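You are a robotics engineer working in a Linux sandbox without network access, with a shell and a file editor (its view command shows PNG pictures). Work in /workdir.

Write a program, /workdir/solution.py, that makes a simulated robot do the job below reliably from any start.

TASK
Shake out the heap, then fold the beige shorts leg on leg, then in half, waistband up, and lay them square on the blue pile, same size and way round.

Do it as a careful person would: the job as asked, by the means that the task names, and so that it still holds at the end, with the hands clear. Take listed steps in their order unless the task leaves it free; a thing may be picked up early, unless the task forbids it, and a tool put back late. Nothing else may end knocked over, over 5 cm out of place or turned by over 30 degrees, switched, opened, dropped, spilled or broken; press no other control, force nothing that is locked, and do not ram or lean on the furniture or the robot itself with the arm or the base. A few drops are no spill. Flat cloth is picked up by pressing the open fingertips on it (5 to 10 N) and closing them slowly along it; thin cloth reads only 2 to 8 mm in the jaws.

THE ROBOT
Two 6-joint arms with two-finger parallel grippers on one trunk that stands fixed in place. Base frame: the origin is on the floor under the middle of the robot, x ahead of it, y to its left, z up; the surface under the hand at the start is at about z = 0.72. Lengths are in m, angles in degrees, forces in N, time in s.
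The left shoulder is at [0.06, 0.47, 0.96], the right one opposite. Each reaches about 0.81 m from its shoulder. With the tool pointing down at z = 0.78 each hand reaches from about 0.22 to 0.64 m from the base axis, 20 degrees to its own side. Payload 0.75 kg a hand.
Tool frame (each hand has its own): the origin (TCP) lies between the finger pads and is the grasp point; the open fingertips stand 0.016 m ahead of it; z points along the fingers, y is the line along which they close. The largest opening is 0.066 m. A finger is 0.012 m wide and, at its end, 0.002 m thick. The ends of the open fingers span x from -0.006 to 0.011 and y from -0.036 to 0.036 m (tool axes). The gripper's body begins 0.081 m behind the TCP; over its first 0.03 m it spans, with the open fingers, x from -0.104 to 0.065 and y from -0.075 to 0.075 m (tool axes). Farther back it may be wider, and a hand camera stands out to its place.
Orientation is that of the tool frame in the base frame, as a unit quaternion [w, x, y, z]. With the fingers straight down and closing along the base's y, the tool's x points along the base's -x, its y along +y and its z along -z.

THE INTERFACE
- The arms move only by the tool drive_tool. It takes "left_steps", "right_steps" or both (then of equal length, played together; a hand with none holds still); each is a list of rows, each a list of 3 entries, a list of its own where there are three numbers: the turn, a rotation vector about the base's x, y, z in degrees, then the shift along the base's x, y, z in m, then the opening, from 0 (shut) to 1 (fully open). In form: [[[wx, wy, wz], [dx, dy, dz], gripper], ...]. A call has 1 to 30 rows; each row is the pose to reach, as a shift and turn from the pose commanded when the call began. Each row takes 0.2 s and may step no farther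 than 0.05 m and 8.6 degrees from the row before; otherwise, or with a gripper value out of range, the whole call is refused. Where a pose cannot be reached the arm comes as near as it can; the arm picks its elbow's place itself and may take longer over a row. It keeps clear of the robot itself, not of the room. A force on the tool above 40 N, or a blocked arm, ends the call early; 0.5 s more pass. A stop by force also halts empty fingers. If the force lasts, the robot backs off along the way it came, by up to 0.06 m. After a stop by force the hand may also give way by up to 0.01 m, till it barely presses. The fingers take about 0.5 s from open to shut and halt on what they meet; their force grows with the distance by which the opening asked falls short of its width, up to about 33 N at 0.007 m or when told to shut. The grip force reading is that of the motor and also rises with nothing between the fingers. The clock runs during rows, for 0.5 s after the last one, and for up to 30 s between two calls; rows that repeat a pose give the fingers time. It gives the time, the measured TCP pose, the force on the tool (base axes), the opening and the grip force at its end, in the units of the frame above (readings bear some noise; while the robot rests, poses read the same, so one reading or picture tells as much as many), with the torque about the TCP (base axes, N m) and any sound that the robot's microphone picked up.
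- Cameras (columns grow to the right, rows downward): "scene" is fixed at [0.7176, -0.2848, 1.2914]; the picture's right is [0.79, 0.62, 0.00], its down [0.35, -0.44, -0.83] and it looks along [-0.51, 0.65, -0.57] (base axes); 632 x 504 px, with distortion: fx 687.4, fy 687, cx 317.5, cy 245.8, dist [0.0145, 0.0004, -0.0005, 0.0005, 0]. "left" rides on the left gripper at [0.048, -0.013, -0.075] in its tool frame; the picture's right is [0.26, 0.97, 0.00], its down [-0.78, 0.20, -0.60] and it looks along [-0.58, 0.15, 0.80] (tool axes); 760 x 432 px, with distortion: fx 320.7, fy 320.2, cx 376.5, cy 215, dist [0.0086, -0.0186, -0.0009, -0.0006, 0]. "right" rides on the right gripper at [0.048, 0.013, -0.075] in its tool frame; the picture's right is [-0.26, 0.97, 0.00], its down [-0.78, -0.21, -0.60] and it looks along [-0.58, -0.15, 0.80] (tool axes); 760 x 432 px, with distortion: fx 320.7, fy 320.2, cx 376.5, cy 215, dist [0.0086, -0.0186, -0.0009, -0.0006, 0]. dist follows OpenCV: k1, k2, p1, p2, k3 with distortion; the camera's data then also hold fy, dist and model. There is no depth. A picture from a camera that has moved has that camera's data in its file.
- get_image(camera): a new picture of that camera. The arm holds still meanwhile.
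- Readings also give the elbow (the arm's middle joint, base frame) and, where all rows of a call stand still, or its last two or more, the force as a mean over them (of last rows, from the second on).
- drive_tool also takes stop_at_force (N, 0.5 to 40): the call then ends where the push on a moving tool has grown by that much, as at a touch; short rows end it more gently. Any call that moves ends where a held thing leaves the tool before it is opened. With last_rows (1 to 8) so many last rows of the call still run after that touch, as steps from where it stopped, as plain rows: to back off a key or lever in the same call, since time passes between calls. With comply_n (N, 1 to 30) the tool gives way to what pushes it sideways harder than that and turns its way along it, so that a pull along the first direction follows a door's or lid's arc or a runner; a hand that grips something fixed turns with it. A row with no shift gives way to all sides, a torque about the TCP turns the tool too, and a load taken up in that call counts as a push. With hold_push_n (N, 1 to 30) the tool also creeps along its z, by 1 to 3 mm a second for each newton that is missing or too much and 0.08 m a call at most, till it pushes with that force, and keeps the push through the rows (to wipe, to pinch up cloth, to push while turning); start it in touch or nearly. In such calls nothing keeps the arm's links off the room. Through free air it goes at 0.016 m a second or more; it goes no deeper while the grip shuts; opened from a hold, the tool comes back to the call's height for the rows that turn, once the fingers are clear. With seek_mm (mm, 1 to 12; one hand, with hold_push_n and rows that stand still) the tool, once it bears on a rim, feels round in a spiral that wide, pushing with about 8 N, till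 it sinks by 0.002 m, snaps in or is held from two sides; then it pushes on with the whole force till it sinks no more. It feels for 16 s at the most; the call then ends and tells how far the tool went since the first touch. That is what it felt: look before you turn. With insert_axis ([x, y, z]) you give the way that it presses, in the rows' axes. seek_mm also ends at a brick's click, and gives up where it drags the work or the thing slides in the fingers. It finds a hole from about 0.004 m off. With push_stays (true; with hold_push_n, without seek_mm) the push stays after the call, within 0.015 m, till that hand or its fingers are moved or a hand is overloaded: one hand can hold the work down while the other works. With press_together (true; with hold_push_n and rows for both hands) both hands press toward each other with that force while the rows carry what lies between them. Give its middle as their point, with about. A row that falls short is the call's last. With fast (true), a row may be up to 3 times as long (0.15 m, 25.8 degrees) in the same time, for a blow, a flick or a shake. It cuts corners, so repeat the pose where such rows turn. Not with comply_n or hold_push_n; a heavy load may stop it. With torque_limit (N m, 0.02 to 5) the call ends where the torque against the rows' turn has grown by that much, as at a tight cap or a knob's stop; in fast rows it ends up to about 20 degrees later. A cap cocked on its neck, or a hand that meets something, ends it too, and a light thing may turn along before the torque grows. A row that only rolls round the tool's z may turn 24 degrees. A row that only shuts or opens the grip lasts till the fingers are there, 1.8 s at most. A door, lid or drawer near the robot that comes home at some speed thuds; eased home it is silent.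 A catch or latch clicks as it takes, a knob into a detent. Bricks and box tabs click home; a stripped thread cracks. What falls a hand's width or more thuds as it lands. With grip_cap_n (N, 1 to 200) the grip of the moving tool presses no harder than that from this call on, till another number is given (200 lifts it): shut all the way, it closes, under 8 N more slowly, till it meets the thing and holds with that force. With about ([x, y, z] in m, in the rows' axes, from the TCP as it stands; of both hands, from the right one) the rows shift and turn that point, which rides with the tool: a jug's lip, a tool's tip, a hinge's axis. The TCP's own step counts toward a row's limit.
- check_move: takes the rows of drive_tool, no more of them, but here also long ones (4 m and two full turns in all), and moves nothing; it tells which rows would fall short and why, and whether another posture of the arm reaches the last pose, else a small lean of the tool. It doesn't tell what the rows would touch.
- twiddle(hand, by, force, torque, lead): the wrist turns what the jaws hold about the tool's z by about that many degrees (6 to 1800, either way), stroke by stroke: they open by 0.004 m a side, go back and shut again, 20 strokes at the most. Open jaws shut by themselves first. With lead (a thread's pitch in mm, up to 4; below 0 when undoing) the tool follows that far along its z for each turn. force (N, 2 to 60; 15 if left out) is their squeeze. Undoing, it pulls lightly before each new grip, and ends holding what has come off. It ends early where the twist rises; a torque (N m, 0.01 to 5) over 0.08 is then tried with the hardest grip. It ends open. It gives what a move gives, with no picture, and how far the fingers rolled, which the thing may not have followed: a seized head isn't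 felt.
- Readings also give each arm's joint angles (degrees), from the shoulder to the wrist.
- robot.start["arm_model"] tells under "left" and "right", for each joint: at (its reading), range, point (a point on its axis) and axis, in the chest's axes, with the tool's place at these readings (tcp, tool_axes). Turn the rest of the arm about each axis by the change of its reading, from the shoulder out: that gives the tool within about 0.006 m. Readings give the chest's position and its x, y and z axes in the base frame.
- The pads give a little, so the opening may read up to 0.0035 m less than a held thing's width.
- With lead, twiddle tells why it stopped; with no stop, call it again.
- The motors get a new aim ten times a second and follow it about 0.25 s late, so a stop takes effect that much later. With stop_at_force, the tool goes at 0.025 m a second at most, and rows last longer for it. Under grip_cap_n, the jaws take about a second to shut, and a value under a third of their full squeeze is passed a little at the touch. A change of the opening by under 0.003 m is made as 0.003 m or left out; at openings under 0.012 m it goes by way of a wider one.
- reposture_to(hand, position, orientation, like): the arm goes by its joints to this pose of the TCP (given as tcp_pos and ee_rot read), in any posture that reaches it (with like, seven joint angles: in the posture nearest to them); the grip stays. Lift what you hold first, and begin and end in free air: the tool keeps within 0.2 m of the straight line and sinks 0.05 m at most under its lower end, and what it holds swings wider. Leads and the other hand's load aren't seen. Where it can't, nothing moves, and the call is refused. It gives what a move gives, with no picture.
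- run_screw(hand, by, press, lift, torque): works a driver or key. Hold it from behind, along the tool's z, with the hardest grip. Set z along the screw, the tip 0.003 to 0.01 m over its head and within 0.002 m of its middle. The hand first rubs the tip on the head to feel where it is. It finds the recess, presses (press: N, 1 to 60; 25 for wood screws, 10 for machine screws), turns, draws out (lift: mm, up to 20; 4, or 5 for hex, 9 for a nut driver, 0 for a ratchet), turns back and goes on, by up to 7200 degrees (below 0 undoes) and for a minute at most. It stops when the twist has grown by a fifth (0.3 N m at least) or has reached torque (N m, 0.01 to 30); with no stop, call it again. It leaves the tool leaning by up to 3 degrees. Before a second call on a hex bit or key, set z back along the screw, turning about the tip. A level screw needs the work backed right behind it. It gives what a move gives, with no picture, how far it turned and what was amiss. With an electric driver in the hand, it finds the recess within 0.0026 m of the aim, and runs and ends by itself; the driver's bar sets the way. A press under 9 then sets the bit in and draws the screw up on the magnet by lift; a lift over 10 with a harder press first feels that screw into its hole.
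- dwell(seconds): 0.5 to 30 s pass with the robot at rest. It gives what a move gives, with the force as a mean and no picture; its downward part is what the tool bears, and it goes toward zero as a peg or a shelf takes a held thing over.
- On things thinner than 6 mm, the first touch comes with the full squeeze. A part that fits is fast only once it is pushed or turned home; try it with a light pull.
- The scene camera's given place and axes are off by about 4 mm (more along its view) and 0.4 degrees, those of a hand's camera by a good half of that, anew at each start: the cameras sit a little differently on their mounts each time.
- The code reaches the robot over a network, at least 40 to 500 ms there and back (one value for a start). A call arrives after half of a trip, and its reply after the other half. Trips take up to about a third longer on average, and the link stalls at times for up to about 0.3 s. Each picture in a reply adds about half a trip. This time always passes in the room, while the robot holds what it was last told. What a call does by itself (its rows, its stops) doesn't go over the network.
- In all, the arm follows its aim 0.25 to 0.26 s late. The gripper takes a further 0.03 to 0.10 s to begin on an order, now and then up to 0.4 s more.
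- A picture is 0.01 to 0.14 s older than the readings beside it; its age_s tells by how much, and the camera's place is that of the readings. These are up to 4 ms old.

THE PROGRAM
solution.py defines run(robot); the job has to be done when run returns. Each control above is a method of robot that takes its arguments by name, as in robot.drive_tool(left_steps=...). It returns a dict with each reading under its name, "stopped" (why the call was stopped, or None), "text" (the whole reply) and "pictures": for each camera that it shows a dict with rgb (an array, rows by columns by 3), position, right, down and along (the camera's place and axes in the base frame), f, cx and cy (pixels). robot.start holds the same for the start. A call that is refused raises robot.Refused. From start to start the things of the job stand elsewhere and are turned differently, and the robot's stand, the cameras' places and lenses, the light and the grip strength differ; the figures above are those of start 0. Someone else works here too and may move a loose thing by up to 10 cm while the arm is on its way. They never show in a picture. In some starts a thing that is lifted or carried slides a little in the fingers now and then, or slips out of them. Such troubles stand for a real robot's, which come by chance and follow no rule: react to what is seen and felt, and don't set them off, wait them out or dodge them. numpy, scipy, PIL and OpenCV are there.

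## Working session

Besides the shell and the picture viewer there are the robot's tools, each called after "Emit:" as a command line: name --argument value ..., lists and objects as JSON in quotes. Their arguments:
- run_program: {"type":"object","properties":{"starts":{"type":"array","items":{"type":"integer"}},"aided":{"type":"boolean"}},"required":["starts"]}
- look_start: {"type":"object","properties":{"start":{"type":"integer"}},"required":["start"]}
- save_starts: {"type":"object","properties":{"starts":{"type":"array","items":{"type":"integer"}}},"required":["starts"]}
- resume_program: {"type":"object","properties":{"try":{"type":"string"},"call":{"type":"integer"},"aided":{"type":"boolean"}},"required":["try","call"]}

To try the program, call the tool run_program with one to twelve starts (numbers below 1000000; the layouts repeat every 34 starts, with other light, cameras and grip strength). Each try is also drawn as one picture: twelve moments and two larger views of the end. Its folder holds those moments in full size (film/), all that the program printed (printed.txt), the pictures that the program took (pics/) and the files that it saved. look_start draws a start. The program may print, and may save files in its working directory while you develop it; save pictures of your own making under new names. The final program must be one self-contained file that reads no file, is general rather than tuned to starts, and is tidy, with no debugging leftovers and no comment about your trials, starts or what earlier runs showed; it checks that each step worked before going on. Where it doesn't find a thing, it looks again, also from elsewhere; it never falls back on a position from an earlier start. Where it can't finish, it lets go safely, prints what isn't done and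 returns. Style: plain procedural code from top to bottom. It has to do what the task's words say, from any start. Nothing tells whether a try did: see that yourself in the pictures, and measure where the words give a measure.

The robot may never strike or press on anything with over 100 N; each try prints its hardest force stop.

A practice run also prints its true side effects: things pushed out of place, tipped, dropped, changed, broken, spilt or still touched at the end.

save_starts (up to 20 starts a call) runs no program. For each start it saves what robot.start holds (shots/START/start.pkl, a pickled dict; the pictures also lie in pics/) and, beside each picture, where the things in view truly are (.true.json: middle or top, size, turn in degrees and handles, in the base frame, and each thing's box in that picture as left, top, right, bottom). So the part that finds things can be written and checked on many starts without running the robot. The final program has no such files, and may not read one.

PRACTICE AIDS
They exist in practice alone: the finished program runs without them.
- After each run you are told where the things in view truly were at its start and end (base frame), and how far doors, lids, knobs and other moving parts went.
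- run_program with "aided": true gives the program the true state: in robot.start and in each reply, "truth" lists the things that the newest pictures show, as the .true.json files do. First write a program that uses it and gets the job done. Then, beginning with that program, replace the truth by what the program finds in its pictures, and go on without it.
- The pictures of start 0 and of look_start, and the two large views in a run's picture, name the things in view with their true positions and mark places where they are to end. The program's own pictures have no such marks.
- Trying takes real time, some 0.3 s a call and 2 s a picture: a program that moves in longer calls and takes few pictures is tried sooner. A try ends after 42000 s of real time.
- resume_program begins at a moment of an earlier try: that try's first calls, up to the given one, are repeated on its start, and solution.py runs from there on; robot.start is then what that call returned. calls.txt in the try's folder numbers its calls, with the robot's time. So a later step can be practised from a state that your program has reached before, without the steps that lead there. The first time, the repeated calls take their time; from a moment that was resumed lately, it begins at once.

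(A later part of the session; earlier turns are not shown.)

```bash
cd /workdir/dev; sed -n 420,640p d_job.py; cat devlib.py e16.py; cat ids.py | head -20; cat build.sh
```

```text
            and shake(HANDS, 2)):
        return False
    snap('scene', 'line'); report('hung'); note('span', float(span), float(np.linalg.norm(fingertip('left') - fingertip('right'))))  # DEV
    return carry_between(span, [(at(within(lane, (-direction * s, 0)), z), lane[2], step, lean) for s, z, step in LAY])


def take_inseams(hem, down):
    """The left hand pinches both legs together as near their hems as it reaches; gives how near, or None."""
    for attempt in range(3):
        tag('gap%d' % attempt)  # DEV
        cloth, _ = find_cloth(look({'left': hem - 0.08 * down}, 0.41 + 0.01 * attempt, (30,)))
        if cloth is None:
            continue
        hem = edge_point(cloth, hem, down, 0.07)
        for rest in np.arange(0.035, LEG, 0.015):
            left, right = inseams(cloth, hem - rest * down, down)
            middle, tool = (left + right) / 2, pinch_tool('left', [left, right], [heading(down)], 10)
            if tool is not None and (np.linalg.norm(left - right) < WIDEST_GAP or attempt < WIPES):
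                break
        note('inseams', hem, float(rest), left, right, float(np.linalg.norm(left - right)))  # DEV
        if tool is not None and np.linalg.norm(left - right) > WIDEST_GAP:
            wipe('left', left + 0.02 * unit(left - right), right + 0.02 * unit(left - right), tool)
        elif pinch({'left': [middle, middle - 0.002 * down, tool]}, cloth):
            return rest
    return None


def fold_legs(cloth, left, right):
    """Takes the shorts up by their centre line, so that leg falls on leg, and lays them down; gives where."""
    down = towards(heading(left - right) - 90)
    waist = edge_point(cloth, (left + right) / 2, -down)
    hem = edge_point(cloth, waist + (RISE + LEG) * down, down, 0.07)
    note('centre', waist, hem, float((hem - waist) @ down))  # DEV
    if not pinch({'right': edge_bite('right', waist, -down, [heading(down) + 90], leeway=10, leans=range(24, 46, 4))}, cloth):
        return None
    drawn = waist + (NEAREST + 0.005 - waist[0]) * down
    move({'right': [carry('right', at(drawn, TABLE + PULL), heading(down) + 90, 0.03, 30)]})
    rest = take_inseams(hem - 0.07 * down, down)
    if rest is None or not holds(HANDS):
        return None
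    span, place = (hem - waist) @ down - rest - BITE, doubled_place()
    if not hang_and_lay(span + SLACK, np.r_[within(place, (BITE - RISE + span / 2, 0)), place[2] - 90], 1, 0):
        return None
    report('laid'); note('place', place)  # DEV
    S['hints'], S['middle'] = [within(place, DOUBLED[5])], within(place, (-0.06, 0.14))
    release(HANDS, towards(place[2] - 90), 0.004)
    return place


def take_fold_line(place):
    """The hands pinch both ends of the line that halves the doubled shorts."""
    for attempt in range(3):
        tag('doubled')  # DEV
        cloth, _ = find_cloth(look(dict(zip(HANDS, within(place, [(0.09, 0.19), (-0.26, 0.15)]))), 0.55 + 0.02 * attempt))
        if cloth is None:
            continue
        place = fold_corner(cloth, place)
        across = towards(place[2] + 90)
        for give in np.arange(0, 0.021, 0.005):
            inner = edge_point(cloth, within(place, (-0.6 * give, 0)), -across)
            outer = edge_point(cloth, within(place, (-give, DOUBLED[4, 1])), across)
            bites = {'left': edge_bite('left', inner, -across, [place[2] - 180], leeway=10),
                     'right': edge_bite('right', outer, across, [place[2]], STACK_BITE, leans=range(25, 50, 4))}
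            if bites['right'][2] is not None:
                break
        note('doubled', place, seen_from(place, [inner, outer]), 'true', seen_from(place, np.array(dev_corners())[:, :2]))  # DEV
        if RIDGE:  # DEV
            bites['left'] = [inner + 0.018 * across, inner + 0.02 * across, pinch_tool('left', [inner + 0.018 * across], [place[2] - 90], 10)]  # DEV
        if pinch(bites, cloth):
            return True
    return False


def fold_half(place):
    """Takes the doubled shorts up by their fold line and lays them down with the waistband on top; gives where."""
    if not take_fold_line(place):
        return None
    span, place = np.linalg.norm(fingertip('left') - fingertip('right')), folded_place()
    if not hang_and_lay(span + SLACK / 2, np.r_[within(place, (0, -0.14)), place[2]], -1, 33):
        return None
    report('over'); note('place', place)  # DEV
    S['hints'], S['middle'] = [within(place, (RISE, -0.18))], within(place, (0.13, -0.14))
    release(['right'], towards(place[2] - 120), 0.004)
    return place


# ---------------------------------------------------------------- stacking

def see_pile():
    """Where the pile's top is now, or None."""
    tag('pile')  # DEV
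    for height in (0.56, 0.62):
        pile = find_pile(look({'left': S['pile'][:2]}, height, (SWING, 0), ['right']))
        if pile is not None:
            S['fit']['board'][:2] += (fit_box(pile) - S['pile'])[:2]
            S['pile'] = fit_box(pile)
            note('pile', S['pile'], TR.get('folded blue shorts'))  # DEV
            return pile
    return None


def tow_path(lead, place, goal):
    """Where to draw the point lead so that the cloth trails from place to goal: the points, its places, and the miss."""
    grip = seen_from(place, lead)
    trail = np.linalg.norm(grip) + 0.012 / np.linalg.norm(grip)

    def follow(x):
        points, turns = [lead], [place[2]]
        for steer in np.interp(np.linspace(0, 5, 20), range(6), x[1:]):
            points.append(points[-1] + x[0] / 20 * towards(turns[-1] + heading(grip) + steer))
            turns.append(turns[-1] + np.degrees(x[0] / 20 * towards(steer)[1] / trail))
        last = np.r_[within(np.r_[points[-1], turns[-1]], -grip), turns[-1]]
        return np.c_[points, turns], (last - goal) * [1, 1, 0.003]

    length = np.linalg.norm((goal - place)[:2]) + 0.01
    best = least_squares(lambda x: np.r_[follow(x)[1] / 0.003, x[1:] / 60, x[0] / 0.3], np.r_[length, np.linspace(-30, 30, 6)],
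                         bounds=([0] + [-60] * 6, [1.7 * length + 0.05] + [60] * 6), x_scale=[0.1] + [20] * 6, max_nfev=30)
    track, miss = follow(best.x)
    return track, np.linalg.norm(miss)


def tow_bite(cloth, place, corner, side):
    """A pinch over one side of the folded shorts, next to one of their corners; both are named by their heading."""
    tip, outward = tip_of(cloth, place[2] + corner), towards(place[2] + side)
    along = unit(place[:2] - tip - outward * ((place[:2] - tip) @ outward))
    return edge_bite('left', edge_point(cloth, tip + 0.032 * along, outward), outward,
                     [place[2] + side - 90, place[2] + side + 90], 0.042)


def tow(shape, place, pile, side):
    """Draws the folded shorts onto the pile by what the left hand holds, steering by the right hand's camera."""
    goal, slope = S['pile'][[0, 1, 4]], depth_in(box_mask(S['pile']))
    yaw = tool_yaw('left') - place[2]
    tag('carry')  # DEV
    for rows in (14, 20, 20) if sample(pile, place) else (9, 10, 13, 20, 20):
        lead = fingertip('left')[:2]
        track, miss = tow_path(lead, place, goal)
        if np.linalg.norm(track[-1, :2] - lead) < 0.005 or not holds(['left']):
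            break
        stops = track[rows:0:-max(1, int(0.035 / np.linalg.norm(track[1, :2] - lead)))][::-1]
        heights = TABLE + np.interp(sample(slope, stops), (-0.12, -0.06), (0.035, PILE_HEIGHT + LIFT))
        move({'left': [carry('left', at(stop, z), yaw + stop[2]) for stop, z in zip(stops, heights)]})
        guess = np.r_[within(np.r_[fingertip('left')[:2], stops[-1, 2]], -seen_from(place, lead)), stops[-1, 2]]
        place = find_shape([watch(guess[:2])], shape, guess, pile)
        note('towed', float(miss), 'aim', stops[-1], 'hand', fingertip('left'), 'guess', guess, 'seen', place, 'grip', seen_from(place, fingertip('left')[:2]))  # DEV
    move({'left': [carry('left', at(fingertip('left'), TABLE + PILE_HEIGHT + 0.014), yaw + place[2], 0.02)]})
    release(['left'], towards(place[2] + side))
    return place


def stack(shape, place, pile):
    """Brings the folded shorts onto the pile and squares them up; gives how far their corners are off."""
    goal, side = S['pile'][[0, 1, 4]], 120
    if RIDGE: side = 165  # DEV
    for attempt in range(4):
        guess = tow(shape, place, pile, side) if holds(['left']) else place
        tag('end')  # DEV
        place = find_shape(look({'left': guess[:2]}, 0.56, (SWING, 0), ['right']), shape, guess, pile)
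        miss = np.abs(seen_from(goal, within(place, shape)) - shape).max()
        note('stacked', place - goal, float(miss)); truth('end'); snap('scene', 'final')  # DEV
        if attempt == 1 or S['reply']['time_s'] > 215: break  # DEV
        if miss < 0.013 + 0.002 * attempt or attempt == 3:
            break
        cloth = polygon_mask(within(place, shape))
        bite, side = min(((tow_bite(cloth, place, *grip), grip[1]) for grip in TOW_GRIPS),
                         key=lambda choice: tow_path(choice[0][1], place, goal)[1] + (choice[0][2] is None))
        pinch({'left': bite}, cloth, TABLE + PILE_HEIGHT * sample(pile, bite[1]))
    return miss


# ---------------------------------------------------------------- the job

def do_job():
    """Gives None when the job is done, else what is left undone."""
    if not survey():
        return 'the table, the pile or the heap was not found, so the shorts are neither folded nor stacked'
    for attempt in range(3):
        flat = shake_out()
        doubled = fold_legs(*flat) if flat else None
        pile = see_pile() if doubled is not None else None
        corner = fold_half(doubled) if pile is not None else None
        tag('folded')  # DEV
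        cloth = find_cloth(look({'right': S['middle']}, 0.5))[0] if corner is not None else None
        truth('folded')  # DEV
        if cloth is None:
            put_down()
            if S['reply']['time_s'] > 100: return 'dev stop'  # DEV
            continue
        place, shape, gap = square_up(cloth, pile, corner[2])
        oversize = np.ptp(shape, axis=0) - S['pile'][2:4]
        note('folded', place, 'oversize', oversize, 'gap', float(gap), 'A', seen_from(corner, within(place, [shape[:, 0].min(), shape[:, 1].max()])))  # DEV
        miss = stack(shape, place, pile)
        if miss > 0.025:
            return 'the folded shorts lie %.0f cm off the pile' % (100 * miss)
        if np.abs(oversize).max() > 0.025:
            return 'the folded shorts differ from the size of the pile by %.0f cm' % (100 * np.abs(oversize).max())
        return None
    return 'the shorts could not be folded, and they are not on the pile'


def run(robot):
    S.update(robot=robot, reply=robot.start, hints=[], facing={},
             fit={'scene': np.zeros(6), 'left': np.zeros(12), 'right': np.zeros(12)})
    S['sent'] = {h: reading(h) for h in HANDS}
    for h in HANDS:
        S[h] = measured(h) + [1.0]
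    dev_start()  # DEV
    undone = do_job()
    if undone:
        print('Not done: %s.' % undone)
import time,pickle,warnings
warnings.filterwarnings('ignore')
T0=time.time(); TR={}; LOG=[]; D={'tag':'survey'}
def note(*a):
    with open('log.txt','a') as f: print('[%d|%.1f]'%(time.time()-T0,S['reply']['time_s']),*[np.round(x,3).tolist() if isinstance(x,(np.ndarray,float)) else x for x in a],file=f)
def report(tag,hands=HANDS):
    r=S['reply']
    for h in hands:
        m=measured(h); note(tag,h,m[0],'err',np.round((m[0]-S[h][0])*1000).astype(int),'r',np.round(np.degrees((S[h][1].inv()*m[1]).as_rotvec()),1),'Fz',r[h+'_force'][2],'w',r[h+'_width']*1000,'g',r[h+'_grasp_force'])
def absorb(r):
    for t in r.get('truth',[]) or []:
        if t['name'].startswith('folded') and t['centre'][2]<0.745: continue
        TR[t['name']]=t
def truth(tag=''):
    t=TR.get('beige shorts')
    if t: note('  TRUTH',tag,t['own_corners'],'neck',t['neck'],'top',t['top_z'],'open',t['lies_open'],{k:v for k,v in t.items() if k not in('name','box','own_corners','neck','centre','top_z','lies_open','corners')} or '',t['corners'] if tag in('folded','end') else '')
    return t
def tag(t): D['tag']=t
def record(h,r,tag=None):
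    absorb(r)
    LOG.append(dict(h=h,tag=tag or D['tag'],truth=dict(TR),t=S['reply']['time_s'],reply={k:v for k,v in S['reply'].items() if k not in('pictures','text','truth')}))
    pickle.dump(LOG,open('log.pkl','wb'))
    pickle.dump({k:v for k,v in S.items() if k in('fit','near','room','pile','middle','hints')},open('state.pkl','wb'))
def snap(h,tag):
    r=S['robot'].get_image(camera=h); record(h,r,tag); return truth(tag) if any(t['name']=='beige shorts' for t in r.get('truth') or []) else None
def dev_start():
    robot=S['robot']
    for h in HANDS+('scene',): record(h,robot.start,'start')
    n=which(robot); D['v']=v=STARTS.index(n) if n in STARTS else 0; D['n']=n; globals().update(variant(v)); note('start',n,variant(v))
def dev_corner(corners,idx,every=None,held=None):
    t=TR.get('beige shorts')
    def miss(c): return min(np.linalg.norm(c['point']-t['own_corners'][i][:2]) for i in idx) if t else 0
    truth(D['tag'])
    for c in (corners if every is None else every)[:6]: note('   corner','*' if miss(c)<.033 else ' ',c['point'],round(c['angle']),'round',round(roundness(c),1),'runs',np.array(c['runs']),'span',0. if held is None else float(np.linalg.norm(at(c['point'],TABLE)-held)))
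    if corners and miss(corners[0])>0.033: note('VISION WRONG',corners[0]['point'])
    return [c for c in corners if miss(c)<=0.033]
STARTS=[0,1,6,8,12,14,10,21,3,5,17,27]
def variant(v): return dict(FLIP=(180,0,0,180)[v%4],PULL=(0.13,0.13,0.06)[v%3],WIPES=(1,0,1)[v%3],RIDGE=v%2)
def dev_corners(): return TR['beige shorts']['own_corners']+[TR['beige shorts']['neck']] if 'beige shorts' in TR else np.zeros((4,3))
def dev_hang():
    t=snap('scene','hang')
    if t: c=np.array(t['own_corners']); note('hang W2az',round(heading(c[2]-c[3])),'H1',round(heading(c[0]-c[3])),'H2',round(heading(c[1]-c[3])))
IDS={0: [0.489, 0.3494, 0.9781, 0.3521, -0.0114, 0.9536], 1: [0.4051, 0.2709, 1.0404, 0.3494, -0.0486, 1.0137], 2: [0.2767, 0.0831, 1.0737, 0.3754, -0.1812, 1.0002], 3: [0.3349, 0.11, 1.0106, 0.3862, -0.1552, 0.9796], 4: [0.3287, 0.1291, 1.0426, 0.2659, -0.1121, 1.0723], 5: [0.3354, 0.1096, 1.025, 0.3162, -0.1575, 1.0653], 6: [0.3431, 0.3385, 0.9776, 0.3514, -0.0222, 0.9541], 7: [0.3524, 0.332, 1.0518, 0.352, 0.0093, 0.9532], 8: [0.4301, 0.3111, 1.0073, 0.3462, -0.0654, 0.9804], 9: [0.3356, 0.1094, 1.029, 0.2708, -0.0997, 1.078], 10: [0.2999, 0.1866, 1.0782, 0.3395, -0.0942, 0.995], 11: [0.3483, 0.2308, 1.0723, 0.3447, -0.0724, 1.001], 12: [0.3173, 0.155, 1.0701, 0.3316, -0.1195, 0.9821], 13: [0.3494, 0.2291, 1.0686, 0.2796, -0.0667, 1.0596], 14: [0.348, 0.2827, 1.0681, 0.2803, -0.0688, 1.066], 15: [0.3518, 0.2253, 1.0623, 0.3503, -0.0433, 1.0315], 16: [0.413, 0.2502, 1.0327, 0.2791, -0.0724, 1.0651], 17: [0.3324, 0.1188, 1.0457, 0.3588, -0.2135, 1.0588], 18: [0.3478, 0.2313, 1.0529, 0.2646, -0.1148, 1.0738], 19: [0.4447, 0.3342, 0.9982, 0.3524, -0.0112, 0.9538], 20: [0.3296, 0.3447, 0.9929, 0.3502, -0.0415, 0.9883], 21: [0.4169, 0.4206, 1.0436, 0.3521, -0.0021, 0.9537], 22: [0.2837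, 0.0514, 1.0561, 0.3179, -0.1529, 1.0361], 23: [0.4282, 0.3405, 1.0323, 0.3471, -0.0585, 0.9774], 24: [0.313, 0.1637, 1.0525, 0.3389, -0.0968, 0.9918], 25: [0.3543, 0.2207, 1.0366, 0.3412, -0.0848, 0.9963], 26: [0.2629, 0.1191, 1.0752, 0.2672, -0.1087, 1.0694], 27: [0.3114, 0.1667, 1.0792, 0.338, -0.0998, 1.0085], 28: [0.3349, 0.2504, 1.0848, 0.3435, -0.0774, 0.9939], 29: [0.3427, 0.3739, 1.0349, 0.288, 0.0026, 1.0398], 30: [0.3779, 0.2608, 0.9905, 0.2796, -0.0659, 1.0401], 31: [0.3921, 0.2199, 1.0233, 0.3309, -0.122, 1.0029], 32: [0.3256, 0.1358, 1.053, 0.3426, -0.0842, 1.0147], 33: [0.4325, 0.3926, 1.0748, 0.3507, -0.0303, 0.9539], 34: [0.3984, 0.3074, 1.0297, 0.2833, -0.0554, 1.0685], 35: [0.349, 0.2295, 1.0608, 0.2829, -0.0559, 1.0655]}
def which(robot):
    v=np.array(robot.start['left_tcp_pos']+robot.start['right_tcp_pos'])
    return min(IDS,key=lambda i:np.linalg.norm(v-IDS[i]))
#!/bin/bash
cd /workdir; cat dev/a_arm.py dev/b_see.py dev/c_find.py dev/d_job.py dev/devlib.py dev/ids.py dev/$1.py > solution.py; python3 -m py_compile solution.py
```

```bash
cd /workdir/dev; cat b_see.py c_find.py
```

```text
# ---------------------------------------------------------------- cameras

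def finger_mask(h, shape):
    """Pixels of a hand's picture that its own fingers hide."""
    mask = np.zeros(shape, np.uint8)
    if h in HANDS:
        fingers = OPEN_FINGERS if S['reply'][h + '_width'] > HALF_OPENING else SHUT_FINGERS
        mask = cv2.dilate(cv2.fillPoly(mask, [np.array(finger) for finger in fingers], 1), disc(16))
    return (mask[:, ::-1] if h == 'right' else mask) > 0


def disc(radius):
    return cv2.getStructuringElement(cv2.MORPH_ELLIPSE, (2 * int(radius) + 1,) * 2)


def colour_kinds(rgb):
    """The colour class of each pixel, with red and blue balanced on the table's green."""
    r, g, b = cv2.split(cv2.GaussianBlur(rgb, (0, 0), 1.0) + 3)
    burnt = (r > 250) & (g > 245)
    green = (r < 0.95 * g) & (b < g) & (r + b < 1.82 * g) & (g > 60)
    if green.sum() > 2000:
        gain = np.clip(np.sqrt(1.08 / np.median(b[green] / r[green])), 0.92, 1.05)
        r, b = r / gain, b * gain
    kind = np.zeros(r.shape, np.uint8)
    kind[(b > 1.06 * r) & (b > 1.02 * g) & (b > 35)] = GREY_BLUE
    kind[(b > 1.3 * r) & (b > 1.2 * g) & (b > 35)] = BLUE
    kind[(r < 0.95 * g) & (b < 0.99 * g) & (r + b < 1.86 * g) & (g > 28)] = GREEN
    kind[(r > 0.96 * g) & (b < 0.93 * r) & (r > 45) | burnt] = TAN
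    return kind


def make_view(h, picture):
    """A picture with its colour classes and the joint readings that go with it."""
    view = dict(picture, hand=h, place=np.array(picture['position'], float),
                axes=np.array([picture['right'], picture['down'], picture['along']], float),
                lens=np.array([[picture['f'], 0, picture['cx']], [0, picture['fy'], picture['cy']], [0, 0, 1]]),
                dist=np.array(picture['dist'], float))
    view['given'] = view['place'], view['axes']
    if h in HANDS:
        sign = -SIDE[h]
        view['joints'] = np.array(S['reply'][h + '_joint angles'])[[0, 1, 3, 4, 5, 6]] * [sign, 1, 1, sign, 1, sign]
    view['kind'] = colour_kinds(np.asarray(picture['rgb'], np.float32))
    view['kind'][finger_mask(h, view['kind'].shape)] = HIDDEN
    view['rim'] = green_rim(view)
    return view


def camera_rays(view, pixels):
    flat = cv2.undistortPoints(np.array(pixels, float).reshape(-1, 1, 2), view['lens'], view['dist']).reshape(-1, 2)
    return unit(np.c_[flat, np.ones(len(flat))])


def project(view, points):
    local = (np.asarray(points) - view['place']) @ view['axes'].T
    depth = np.maximum(local[..., 2], 1e-4)
    x, y = np.clip(local[..., 0] / depth, -9, 9), np.clip(local[..., 1] / depth, -9, 9)
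    k1, k2, p1, p2, k3 = view['dist']
    r = np.minimum(x * x + y * y, 2.5)
    gain = 1 + k1 * r + k2 * r ** 2 + k3 * r ** 3
    return np.stack([view['cx'] + view['f'] * (x * gain + 2 * p1 * x * y + p2 * (r + 2 * x * x)),
                     view['cy'] + view['fy'] * (y * gain + p1 * (r + 2 * y * y) + 2 * p2 * x * y)], -1)


def green_rim(view):
    """Rays to the borders of the table's green, and the normal of the plane each border runs in."""
    green = cv2.morphologyEx(np.uint8(view['kind'] == GREEN), cv2.MORPH_OPEN, disc(1))
    clear = cv2.erode(np.uint8(~np.isin(view['kind'], (HIDDEN, BLUE))), disc(5), borderValue=0)
    here, ahead = [np.zeros((1, 2))], [np.ones((1, 2))]
    for line in cv2.findContours(green, cv2.RETR_LIST, cv2.CHAIN_APPROX_NONE)[0]:
        line = line[:, 0]
        if len(line) > 100:
            after, before = np.roll(line, -8, 0), np.roll(line, 8, 0)
            straight = np.linalg.norm((after + before) / 2 - line, axis=1) < 1.3
            keep = straight & (clear[line[:, 1], line[:, 0]] > 0) & (np.arange(len(line)) % 5 == 0)
            along = unit(after - before)
            border = line + 0.5 * along[:, ::-1] * [-1, 1]
            here.append(border[keep])
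            ahead.append((border + along)[keep])
    rays = camera_rays(view, np.vstack(here))
    return rays, unit(np.cross(rays, camera_rays(view, np.vstack(ahead))))


def box_corners(box):
    """Corners of (x, y, length, width, yaw), anticlockwise."""
    half = np.array([[1, 1], [-1, 1], [-1, -1], [1, -1]]) * box[2:4] / 2
    return box[:2] + half[:, :1] * towards(box[4]) + half[:, 1:] * towards(box[4] + 90)


def landmarks(place, table, board):
    """The edges of table and board that border on green as seen from place: their two ends."""
    edges = []
    for box, top in ((table, TABLE), (board, TABLE + BOARD_THICKNESS)):
        if box is not None:
            corners = box_corners(box)
            for a, b in zip(corners, np.roll(corners, -1, 0)):
                z = TABLE if (place[:2] - a) @ towards(heading(b - a) - 90) > 0 else top
                edges.append([at(a, z), at(b, z)][::1 if box is table else -1])
    return np.array(edges)


def match_edges(view, place, axes, edges, tolerance):
    """For each border ray, the edge it lies on, or -1."""
    rays, normals = view['rim'][0] @ axes, view['rim'][1] @ axes
    a, b = edges[:, 0] - place, edges[:, 1] - place
    planes = unit(np.cross(a, b))
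    miss = np.abs(rays @ planes.T)
    miss[(rays @ np.cross(planes, a).T < 0) | (rays @ np.cross(b, planes).T < 0) | (normals @ planes.T < 0.975)] = 9
    return np.where(miss.min(1) < tolerance, miss.argmin(1), -1)


def edge_misses(view, place, axes, edges, match):
    planes = unit(np.cross(edges[:, 0] - place, edges[:, 1] - place))
    return (view['rim'][0][match >= 0] @ axes * planes[match[match >= 0]]).sum(1)


def true_camera(view, errors):
    """Place and axes of a camera, and how far its tool is off, given joint and mount errors."""
    place, axes = view['given']
    shift, turn = np.zeros(3), np.eye(3)
    if 'joints' in view:
        read, true = forward(view['hand'], view['joints']), forward(view['hand'], view['joints'] + errors[6:])
        shift, turn = true[0] - read[0], true[1] @ read[1].T
        place = true[0] + turn @ (place - read[0])
    axes = cv2.Rodrigues(np.radians(errors[3:6]))[0] @ axes @ turn.T
    return place + errors[:3] @ axes, axes, shift


def calibrate(views, tolerances):
    """Fits the table, the board and each camera's errors so that all views agree on their edges."""
    mount = [0.0025] * 3 + [0.25] * 3
    spread = {'table': [0.05, 0.2, 0.05, 0.2, 1], 'board': [0.02] * 4 + [5], 'scene': [0.004] * 3 + [0.4] * 3,
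              'left': mount + [1, 1, 1, 3, 3, 3], 'right': mount + [1, 1, 1, 3, 3, 3]}
    fit = S['fit']
    names = list(fit)
    cuts = np.cumsum([len(fit[name]) for name in names])[:-1]
    scale = np.concatenate([spread[name] for name in names])
    prior = np.concatenate([fit[name] * (name in ('table', 'board')) for name in names])

    def sights(x):
        guess = dict(zip(names, np.split(x, cuts)))
        for view in views:
            place, axes, shift = true_camera(view, guess[view['hand']])
            yield (view, place, axes, landmarks(place, guess['table'], guess.get('board'))), shift

    def misfit(x, matches, weights, tolerance):
        parts = [(x - prior) / scale]
        for (sight, shift), match, weight in zip(sights(x), matches, weights):
            parts += [weight * np.arcsinh(edge_misses(*sight, match) * 8 / tolerance), shift / 0.012]
        return np.concatenate(parts)

    x = np.concatenate([fit[name] for name in names])
    for tolerance in tolerances:
        matches = [match_edges(*sight, tolerance) for sight, _ in sights(x)]
        weights = [np.sqrt(4 / (12 + np.bincount(m + 1)))[m[m >= 0] + 1] for m in matches]
        x = least_squares(misfit, x, x_scale=scale, max_nfev=4, args=(matches, weights, tolerance)).x
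    fit.update(zip(names, np.split(x, cuts)))
    for view in views:
        view['place'], view['axes'], _ = true_camera(view, fit[view['hand']])


def settle(view):
    """Applies the calibration to a new view and trims its turn to the edges that it shows."""
    place, axes, _ = true_camera(view, S['fit'][view['hand']])
    edges = landmarks(place, S['fit']['table'], None)
    match = match_edges(view, place, axes, edges, 0.015)
    weight = np.sqrt(4 / (30 + np.bincount(match + 1)))[match[match >= 0] + 1]

    def misfit(turn):
        misses = edge_misses(view, place, cv2.Rodrigues(turn)[0] @ axes, edges, match)
        return np.r_[weight * np.arcsinh(misses / 0.003), turn / 0.003]

    view['place'], view['axes'] = place, cv2.Rodrigues(least_squares(misfit, np.zeros(3), x_scale=0.003).x)[0] @ axes
    return view


# ---------------------------------------------------------------- maps of the table top

def to_cell(xy):
    return (np.asarray(xy)[..., :2] - MAP_ORIGIN) / CELL


def to_table(cell):
    return np.asarray(cell) * CELL + MAP_ORIGIN


def cells_of(mask):
    return to_table(np.argwhere(mask)[:, ::-1])


def polygon_mask(corners):
    return cv2.fillPoly(np.zeros(MAP_SHAPE, np.uint8), [np.int32(np.round(to_cell(corners)))], 1) > 0


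def box_mask(box, margin=0.0):
    return polygon_mask(box_corners(box + np.array([0, 0, 2, 2, 0]) * margin))


def morph(mask, operation, radius):
    return cv2.morphologyEx(np.uint8(mask), operation, disc(round(radius / CELL))) > 0


def depth_in(mask):
    """How far inside the mask each cell lies; below zero outside."""
    inside, outside = (cv2.distanceTransform(np.uint8(part), cv2.DIST_L2, 5) for part in (mask, ~mask))
    return (inside - outside) * CELL


def sample(mask, points):
    cell = np.clip(np.round(to_cell(points)).astype(int), 0, np.array(MAP_SHAPE[::-1]) - 1)
    return mask[cell[..., 1], cell[..., 0]]


def top_view(view, z, layer='kind'):
    """The picture as it falls on the level z, cell by cell."""
    rows, columns = np.mgrid[1.5:MAP_SHAPE[0]:4, 1.5:MAP_SHAPE[1]:4]
    pixels = project(view, np.dstack([to_table(np.dstack([columns, rows])), np.full(rows.shape, z)]))
    pixels = cv2.resize(np.float32(pixels), MAP_SHAPE[::-1])
    return cv2.remap(view[layer], pixels, None, cv2.INTER_NEAREST, borderValue=HIDDEN)


def blobs(mask):
    """The filled connected parts of a mask, largest first."""
    lines = cv2.findContours(np.uint8(mask), cv2.RETR_EXTERNAL, cv2.CHAIN_APPROX_NONE)[0]
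    lines = sorted((line for line in lines if cv2.contourArea(line) * CELL ** 2 > 0.004), key=cv2.contourArea)
    return [cv2.drawContours(np.zeros(MAP_SHAPE, np.uint8), [line], 0, 1, -1) > 0 for line in lines[::-1]]


def outline(mask):
    lines = cv2.findContours(np.uint8(mask), cv2.RETR_EXTERNAL, cv2.CHAIN_APPROX_NONE)[0]
    return to_table(max(lines, key=len)[::-1, 0])


def fit_box(mask):
    """The smallest box around a mask, its length running away from the robot."""
    centre, size, yaw = cv2.minAreaRect(np.float32(outline(mask)))
    quarters = round(yaw / 90)
    return np.array([*centre, *np.roll(size, quarters) + CELL, yaw - 90 * quarters])


def guess_table(views):
    """A first box around the green that the views show."""
    kinds = np.array([top_view(view, TABLE) for view in views])
    found = blobs((kinds == GREEN).sum(0) > 0.4 * (kinds != HIDDEN).sum(0))
    if not found:
        return None
    green = cells_of(found[0])
    near, far = np.percentile(green[:, 0], [10, 90]) @ np.array([[9, -1], [-1, 9]]) / 8
    rays = [(view['place'], view['rim'][0] @ view['axes']) for view in views]
    ys = np.concatenate([place[1] + (TABLE - place[2]) * (ray[:, 1] / ray[:, 2])[ray[:, 2] < -0.4] for place, ray in rays])
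    right, left = np.percentile(ys, [2.5, 99])
    return np.array([(near + far) / 2, (left + right) / 2, far - near, left - right, 0])


def find_pile(views):
    """Where the top of the blue pile is, or None."""
    kinds = np.array([top_view(view, TABLE + PILE_HEIGHT - 0.005) for view in views])
    blue = np.isin(kinds, (BLUE, GREY_BLUE)).sum(0) > 2 * np.isin(kinds, (GREEN, TAN)).sum(0)
    deep = (kinds == BLUE).sum(0) / np.maximum((kinds != HIDDEN).sum(0), 1)
    found = [blob for blob in blobs(morph(blue & box_mask(S['fit']['table']), cv2.MORPH_OPEN, 0.008))
             if deep[blob].sum() * CELL ** 2 > 0.015]
    return max(found, key=lambda blob: deep[blob].mean(), default=None)


def guess_board(views, pile):
    """A first box around the board under the pile."""
    kinds = np.array([top_view(view, TABLE + BOARD_THICKNESS) for view in views])
    wood = (kinds == TAN).sum(0) > np.maximum(2 * (kinds == GREEN).sum(0), 0.2 * (kinds != HIDDEN).sum(0))
    board = morph(wood & box_mask(pile, 0.035) | box_mask(pile, 0.004), cv2.MORPH_CLOSE, 0.01)
    return fit_box(morph(board, cv2.MORPH_OPEN, 0.06))

def find_cloth(views):
    """Where the beige cloth covers the table, and where bare table was seen."""
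    kinds = np.array([top_view(view, TABLE + 0.006) for view in views])
    bare = morph((kinds == GREEN).any(0), cv2.MORPH_OPEN, 0.004)
    tan = (kinds == TAN).any(0) & ~bare & box_mask(S['fit']['table'], -0.006) & ~box_mask(S['fit']['board'], 0.008)
    found = blobs(morph(morph(tan, cv2.MORPH_CLOSE, 0.002), cv2.MORPH_OPEN, 0.002))
    warmth = np.zeros(MAP_SHAPE)
    for view, kind in zip(views, kinds):
        rgb = top_view(view, TABLE + 0.006, 'rgb') + 3.0
        warmth += (kind == TAN) * (1 - rgb[..., 2] / rgb[..., 0])
    warmth /= np.maximum((kinds == TAN).sum(0), 1)
    found = [blob for blob in found if cells_of(blob)[:, 1].min() < S['fit']['board'][1]]
    return max(found, key=lambda blob: (warmth[blob] ** 2).sum()) if found else None, bare


def find_corners(cloth, bare):
    """The corners of the cloth's outline that stand against bare table."""
    line = outline(cloth)
    length = np.r_[0, np.cumsum(np.linalg.norm(np.diff(line[::2], axis=0), axis=1))]
    line = np.stack([np.interp(np.arange(0, length[-1], CELL), length, axis) for axis in line[::2].T], 1)
    back, ahead = unit(np.roll(line, 7, 0) - line), unit(np.roll(line, -7, 0) - line)
    opening = (heading(back.T) - heading(ahead.T)) % 360
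    near_bare = morph(bare, cv2.MORPH_DILATE, 0.008)
    corners = []
    for i in np.flatnonzero(opening < 140):
        if np.roll(opening, 8 - i)[:17].argmin() != 8:
            continue
        arms = [line[(i + way_round * np.arange(3, 17)) % len(line)] for way_round in (1, -1)]
        edges = [unit(arm[7:].mean(0) - arm[:7].mean(0)) for arm in arms]
        angle = (heading(edges[1]) - heading(edges[0])) % 360
        if not 40 < angle < 135 or sample(near_bare, np.vstack(arms)).mean() < 0.8:
            continue
        reach = np.linalg.solve(np.array([edges[0], -edges[1]]).T, arms[1].mean(0) - arms[0].mean(0))
        point = arms[0].mean(0) + reach[0] * edges[0]
        runs = []
        for way_round, edge in zip((1, -1), edges):
            rest = line[(i + way_round * np.arange(4, 120)) % len(line)] - point
            astray = np.abs(rest @ towards(heading(edge) + 90)) > 0.002 + 0.1 * np.abs(rest @ edge)
            runs.append(CELL * (4 + np.r_[astray, True].argmax()))
        ring = point + 0.045 * towards(np.arange(0, 360, 5)).T
        corners.append({'point': point, 'edges': edges, 'angle': angle, 'runs': runs,
                        'blunt': np.linalg.norm(line - point, axis=1).min(), 'crowd': sample(cloth, ring).mean()})
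    return corners


def find_clutter(views, cloth):
    """What stands on the table to the right of the cloth, within reach."""
    kinds = np.array([top_view(view, TABLE + CLUTTER_HEIGHT) for view in views])
    other = np.isin(kinds, (0, BLUE, GREY_BLUE)).sum(0) > 3 * np.isin(kinds, (GREEN, TAN)).sum(0) + 1
    clutter = np.zeros(MAP_SHAPE, bool)
    for blob in blobs(morph(other & box_mask(S['fit']['table'], -0.06), cv2.MORPH_OPEN, 0.02)):
        if cells_of(blob)[:, 1].max() < cells_of(cloth)[:, 1].mean() and cells_of(blob)[:, 0].min() < 0.7:
            clutter |= blob
    return clutter


def roundness(corner):
    """Small for the sharp square corner of a waistband, large for a fold."""
    return corner['blunt'] / 0.002 + abs(corner['angle'] - 90) / 12 + abs(corner['crowd'] - 0.26) / 0.04


def edge_point(cloth, point, outward, lane=0.012):
    """Where the cloth ends on the way outward through point."""
    along, across = np.meshgrid(np.arange(-0.07, 0.07, CELL), np.linspace(-lane, lane, 7))
    inside = sample(cloth, point + along[..., None] * outward + across[..., None] * towards(heading(outward) + 90))
    return point + outward * (along[inside].max() if inside.any() else 0.0)


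def tip_of(mask, angle):
    """The point of a mask that lies farthest towards angle."""
    line = outline(mask)
    reach = line @ towards(angle)
    return line[reach > reach.max() - 0.003].mean(0)


def edge_line(cloth, a, b):
    """A place on the edge that runs about from a to b with the cloth on its left, headed along it."""
    outward = towards(heading(b - a) - 90)
    edge = np.array([edge_point(cloth, a + (b - a) * s, outward, CELL) for s in np.linspace(0.08, 0.92, 20)])
    fit = cv2.fitLine(np.float32(edge), cv2.DIST_L1, 0, 1e-4, 1e-4).ravel()
    return np.r_[fit[2:], heading(fit[:2] * np.sign(fit[:2] @ (b - a)))]


def waist_ends(cloth, left, right):
    """The two ends of the waistband's edge, which lies towards the robot from about left to about right."""
    edge, ends = edge_line(cloth, left, right), []
    outward = towards(edge[2] - 90)
    for guess, sideways in ((left, -towards(edge[2])), (right, towards(edge[2]))):
        end = within(edge, (seen_from(edge, guess)[0], 0.024))
        end = edge_point(cloth, end, sideways, 0.006) + 0.024 * outward
        ends.append(edge_point(cloth, end - 0.022 * sideways, outward) + 0.022 * sideways)
    return ends


def inseams(cloth, point, down):
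    """The left and the right leg's inner edge abreast of point; both are point itself where the legs touch."""
    offsets = np.arange(0.09, -0.09, -CELL)
    line = point + offsets[:, None] * towards(heading(down) + 90)
    gaps = np.flatnonzero(np.diff(np.r_[True, sample(cloth, line), True])).reshape(-1, 2) - [0, 1]
    gaps = [gap for gap in gaps if abs(offsets[gap].mean()) < 0.05]
    return line[max(gaps, key=np.ptp)] if gaps else np.array([point, point])


def fold_corner(cloth, guess):
    """Where the second fold is to meet the first one, headed down the legs of the doubled shorts."""
    for _ in range(2):
        fold = edge_line(cloth, *within(guess, [(-0.25, 0), (0.06, 0)]))
        waist = edge_line(cloth, *within(guess, [(-RISE, 0.18), (-RISE, 0.04)]))
        guess = np.r_[within(fold, (seen_from(fold, waist[:2])[0] + S['pile'][2] + BEND, 0)), fold[2]]
    return guess


def cloth_shift(view, cloth, point, level):
    """How far the cloth's outline near point lies from its place in the map; None if it is gone."""
    kind, centre, span = top_view(view, level + 0.008), tuple(np.round(to_cell(point))), 12
    tan = (kind == TAN) & ~box_mask(S['fit']['board'], 0.012)
    seen = cv2.getRectSubPix(np.float32(tan) - np.isin(kind, (GREEN, BLUE, GREY_BLUE)), (49, 49), centre)
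    if np.abs(seen).sum() < 200:
        return np.zeros(2)
    known = cv2.getRectSubPix(np.float32(cloth) * 2 - 1, (49 + 2 * span,) * 2, centre)
    agreement = cv2.matchTemplate(known, seen, cv2.TM_CCORR).ravel() / np.abs(seen).sum()
    shifts = (span - np.mgrid[:2 * span + 1, :2 * span + 1][::-1].reshape(2, -1).T) * CELL
    best = np.argmax(agreement - 2.5 * np.linalg.norm(shifts, axis=1))
    note('track', np.round(shifts[best] * 1000), float(agreement[best]))  # DEV
    return shifts[best] if agreement[best] > 0.55 else None


def square_up(cloth, pile, guess):
    """The place from which the cloth's outline looks most like the pile's, that outline, and the mean gap between both."""
    line, depth, goal, fits = outline(cloth), depth_in(pile), fit_box(pile)[[0, 1, 4]], []
    for turn in guess + np.arange(-15, 15.1, 0.5):
        shape = seen_from(np.array([0, 0, turn]), line)
        middle = (shape.min(0) + shape.max(0)) / 2
        gap = np.minimum(np.abs(sample(depth, within(goal, shape - middle))), 0.04).mean()
        fits.append((np.r_[within(np.array([0, 0, turn]), middle), turn], shape - middle, gap))
    return min(fits, key=lambda fit: fit[2])


def find_shape(views, shape, guess, pile):
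    """The place near guess at which cloth of this outline lies, on the table or on the pile."""
    level = TABLE + 0.012 + PILE_HEIGHT * sample(pile, within(guess, 0.7 * shape)).mean()
    seen = np.zeros(MAP_SHAPE, np.float32)
    for view in views:
        kind, eye = top_view(view, level), view['place']
        board, top = (polygon_mask(eye[:2] + (line - eye[:2]) * (eye[2] - level) / (eye[2] - TABLE - height))
                      for line, height in ((box_corners(S['fit']['board']), BOARD_THICKNESS), (outline(pile), PILE_HEIGHT)))
        wood = morph(board & ~top, cv2.MORPH_DILATE, 0.008)
        seen += (np.float32((kind == TAN) & ~wood) - np.isin(kind, (GREEN, BLUE, GREY_BLUE))) / len(views)
    half, span, fits = 125, 25, []
    patch = cv2.getRectSubPix(seen, (2 * (half + span) + 1,) * 2, tuple(to_cell(guess)))
    shifts = (np.mgrid[:2 * span + 1, :2 * span + 1][::-1].reshape(2, -1).T - span) * CELL
    for turn in range(-20, 21):
        line = np.int32(np.round(within(np.array([half, half, guess[2] + turn]), shape / CELL)))
        stencil = cv2.fillPoly(np.zeros((2 * half + 1,) * 2, np.float32), [line], 1)
        score = cv2.matchTemplate(patch, stencil, cv2.TM_CCORR).ravel() - (shifts ** 2).sum(1) / CELL ** 2 - turn ** 2
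        fits.append((score.max(), guess + np.r_[shifts[score.argmax()], turn]))
    return max(fits, key=lambda fit: fit[0])[1]
```

```bash
cd /workdir; ls; ls runs 2>/dev/null | tail -15; cat dev/lg.sh; for s in 8 14 27 0; do echo == $s; dev/lg.sh 020 $s 'pile|towed|stacked|STOPPED' 230 | tail -12; done
```

```text
__pycache__
dev
mont.py
pics
runs
shots
solution.py
start0
tmp
019_start5
019_start6
019_start8
020_start0
020_start1
020_start10
020_start12
020_start14
020_start17
020_start21
020_start27
020_start3
020_start5
020_start6
020_start8
#!/bin/bash
# usage: lg.sh run start [grep]
grep -E "${3:-.}" runs/$1_start$2/log.txt | sed -E 's/, /,/g; s/\[[0-9]+\|/[/; s/\b0\././g; s/ \(the readings.*//; s/the commanded pose is now.*//; s/ err \[[^]]*\]//; s/ Fz [-.0-9]*//' | cut -c1-${4:-170}
== 8
[132.1] STOPPED None row 3 (row 3: joint 2 at its end (1 is at the shoulder); short by .005 m and .0 degrees) [3,6,8,10]
[139.1] pile [.391,.531,.278,.31,3.514] {'name': 'folded blue shorts','centre': [.391,.533,.752],'size': [.317,.278,.016],'yaw': -85.0,'tilt': 0,'foot_top_z': [.744,.76]}
[160.8] STOPPED None row 4 (row 4: the arm can't take that pose from this posture; short by .025 m and 6.0 degrees) [4,6,8,14,18]
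[164.8] STOPPED None row 14 (row 14: the arm can't take that pose from this posture; short by .011 m and .0 degrees) [2,4,11,15]
[176.8] towed .0 aim [.583,.544,-69.106] hand [.582,.539,.776] guess [.571,.423,-69.106] seen [.573,.405,-64.106] grip [-.116,.066]
[179.9] towed .0 aim [.438,.613,-30.127] hand [.442,.608,.784] guess [.51,.492,-30.127] seen [.522,.496,-24.127] grip [-.119,.069]
[181.7] towed .002 aim [.326,.571,2.612] hand [.333,.57,.789] guess [.454,.506,2.612] seen [.46,.524,-.388] grip [-.128,.045]
[184.3] towed .004 aim [.261,.57,4.248] hand [.266,.567,.792] guess [.398,.532,4.248] seen [.392,.548,5.248] grip [-.123,.031]
[192.7] stacked [-.005,-.007,-2.266] .014
[204.6] towed .007 aim [.515,.466,2.709] hand [.512,.465,.778] guess [.387,.523,2.709] seen [.393,.529,8.709] grip [.108,-.081]
[205.6] towed .013 aim [.512,.454,6.364] hand [.512,.455,.778] guess [.395,.523,6.364] seen [.393,.525,8.364] grip [.107,-.087]
[212.6] stacked [-.004,-.006,-.15] .006
== 14
[177.0] STOPPED None row 1 (row 1: the arm can't take that pose from this posture; short by .018 m and 14.0 degrees) [2,3,4,5,6,7,8,9,10]
[184.5] towed .017 aim [.595,.552,-75.435] hand [.597,.548,.773] guess [.582,.406,-75.435] seen [.59,.402,-64.435] grip [-.129,.069]
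[188.9] towed .0 aim [.445,.618,-29.655] hand [.453,.614,.784] guess [.531,.491,-29.655] seen [.561,.525,-21.655] grip [-.133,.043]
[191.3] towed .005 aim [.337,.536,9.231] hand [.345,.537,.791] guess [.484,.516,9.231] seen [.486,.512,10.231] grip [-.134,.05]
[194.3] towed .004 aim [.273,.556,7.055] hand [.281,.555,.791] guess [.42,.522,7.055] seen [.426,.538,6.055] grip [-.143,.032]
[195.5] towed .018 aim [.267,.547,8.51] hand [.275,.55,.79] guess [.421,.539,8.51] seen [.421,.543,8.51] grip [-.143,.028]
[204.3] stacked [.003,.001,3.17] .014
[211.5] STOPPED stopped in row 5 (left hand): the force on the tool passed its limit at 42 N
[220.2] towed .006 aim [.341,.353,8.185] hand [.341,.356,.777] guess [.412,.52,8.185] seen [.41,.53,7.185] grip [-.09,-.165]
[221.4] towed .006 aim [.338,.347,7.143] hand [.338,.35,.777] guess [.407,.525,7.143] seen [.411,.531,6.143] grip [-.092,-.172]
[222.5] towed .004 aim [.336,.34,6.513] hand [.336,.345,.777] guess [.408,.526,6.513] seen [.412,.528,5.513] grip [-.093,-.175]
[231.3] stacked [.003,-.006,2.173] .013
== 27
[47.5] STOPPED stopped in row 6 (right hand): the force on the tool passed its limit at 40 N
[50.9] STOPPED stopped in row 1 (right hand): the held thing left the tool; 
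[66.6] STOPPED None row 7 (row 7: the arm would meet the robot's body; short by .012 m and .0 degrees) [3,6,8,10]
[130.5] STOPPED None row 3 (row 3: joint 2 at its end (1 is at the shoulder); short by .005 m and .0 degrees) [3,6,8,10]
[137.4] pile [.383,.535,.279,.31,-1.548] {'name': 'folded blue shorts','centre': [.385,.529,.752],'size': [.317,.278,.016],'yaw': -91.0,'tilt': 0,'foot_top_z': [.744,.76]}
[173.4] towed .0 aim [.532,.545,-63.254] hand [.532,.534,.773] guess [.522,.397,-63.254] seen [.522,.391,-58.254] grip [-.116,.084]
[176.3] towed .0 aim [.418,.621,-31.571] hand [.421,.617,.777] guess [.477,.485,-31.571] seen [.481,.481,-28.571] grip [-.117,.091]
[177.9] towed .001 aim [.32,.614,-7.284] hand [.327,.613,.779] guess [.432,.509,-7.284] seen [.44,.525,-6.284] grip [-.122,.076]
[180.7] towed .011 aim [.265,.619,.343] hand [.268,.617,.78] guess [.391,.542,.343] seen [.395,.552,2.343] grip [-.124,.07]
[188.9] stacked [.006,.003,-.109] .006
== 0
[136.3] STOPPED None row 3 (row 3: joint 2 at its end (1 is at the shoulder); short by .004 m and .0 degrees) [3,6,8,10]
[143.3] pile [.412,.542,.279,.309,14.407] {'name': 'folded blue shorts','centre': [.417,.541,.752],'size': [.317,.278,.016],'yaw': -74.0,'tilt': 0,'foot_top_z': [.744,.76]}
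[164.1] STOPPED None row 5 (row 5: the arm is stretched; short by .018 m and 1.0 degrees) [4,7,9,15,19]
[167.3] STOPPED None row 13 (row 13: the arm can't take that pose from this posture; short by .022 m and .0 degrees) [3,10,14]
[179.5] towed .0 aim [.549,.541,-40.429] hand [.55,.535,.784] guess [.556,.409,-40.429] seen [.558,.401,-38.429] grip [-.09,.099]
[182.6] towed .0 aim [.445,.629,-16.596] hand [.448,.623,.785] guess [.506,.502,-16.596] seen [.534,.512,-18.596] grip [-.117,.077]
[184.5] towed .0 aim [.337,.611,3.087] hand [.342,.608,.79] guess [.463,.537,3.087] seen [.479,.567,13.087] grip [-.124,.071]
[187.3] towed .028 aim [.272,.591,19.546] hand [.277,.589,.792] guess [.418,.564,19.546] seen [.414,.56,20.546] grip [-.118,.075]
[195.1] stacked [.01,-.004,11.139] .043
[204.8] stacked [.01,-.002,13.139] .05
```

```bash
cd /workdir; ls runs/020_start27 runs/020_start27/film; cat runs/020_start27/printed.txt | tail -5; cat dev/show.py; cat dev/t_top.py
```

```text
runs/020_start27:
calls.txt
film
film.png
log.pkl
log.txt
pics
printed.txt
solution.py
state.pkl

runs/020_start27/film:
00_0s.png
01_23s.png
02_38s.png
03_51s.png
04_67s.png
05_85s.png
06_98s.png
07_117s.png
08_133s.png
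09_150s.png
10_175s.png
11_189s.png
Not done: the folded shorts differ from the size of the pile by 7 cm.
import sys;sys.path.insert(0,'/workdir/dev')
from u import *
run=int(sys.argv[1]); starts=map(int,sys.argv[2].split(',')); want=sys.argv[3].split(','); ims=[]
for s in starts:
    for e in runlog(run,s):
        if e['tag'] in want or e['tag']+':'+e['h'][0] in want:
            im=cv2.imread(e['file'])
            if e['h']=='scene': im=np.pad(cv2.resize(im,(542,432)),((0,0),(0,218),(0,0)))
            else: im=im[::-1,::-1]
            ims.append(lab(im,'%d %s %s %.0f'%(s,e['tag'],e['h'][0],e['t'])))
mont(ims,'/workdir/tmp/a.png',int(sys.argv[4]),int(sys.argv[5]))
from t_base import *
run=int(sys.argv[1]); want=sys.argv[3].split(','); box=list(map(float,sys.argv[4].split(','))); ims=[]
for s in map(int,sys.argv[2].split(',')):
    L=runlog(run,s); S['fit']=pickle.load(open(f'/workdir/runs/{run:03d}_start{s}/state.pkl','rb'))['fit']; groups=[]; last=None
    for e in L:
        if e['tag'] in want and e['h']!='scene':
            if e['tag']!=last: groups.append([])
            groups[-1].append(e)
        last=e['tag']
    for g in groups:
        W=[settle(V(e)) for e in g]; z=0.77 if g[0]['tag'] in('end','pile','check') else 0.726; im=rgbmap(W,z); t=g[-1]['truth'].get('beige shorts'); c=np.array(t['centre'][:2])
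        if z>.75: c=np.array(g[-1]['truth']['pile board']['centre'][:2])
        for i,p in enumerate(t['own_corners']): cv2.circle(im,cp(p),4,[(255,255,0),(0,255,255),(255,0,0),(255,0,255)][i],1)
        ims.append(lab(cv2.resize(pic(np.pad(im,((0,200),(0,200),(0,0))),max(c[0]-box[0],.08),max(c[0]-box[0],.08)+2*box[0],c[1]-box[1],c[1]+box[1]),(int(box[1]*2000),int(box[0]*2000))),'%d %s %.0f'%(s,g[0]['tag'],g[0]['t'])))
mont(ims,'/workdir/tmp/a.png',int(sys.argv[5]),int(sys.argv[6]))
```

```bash
cd /workdir; python3 dev/show.py 020 27,8 pile,end,final 5 400
```

```text
(no output)
```

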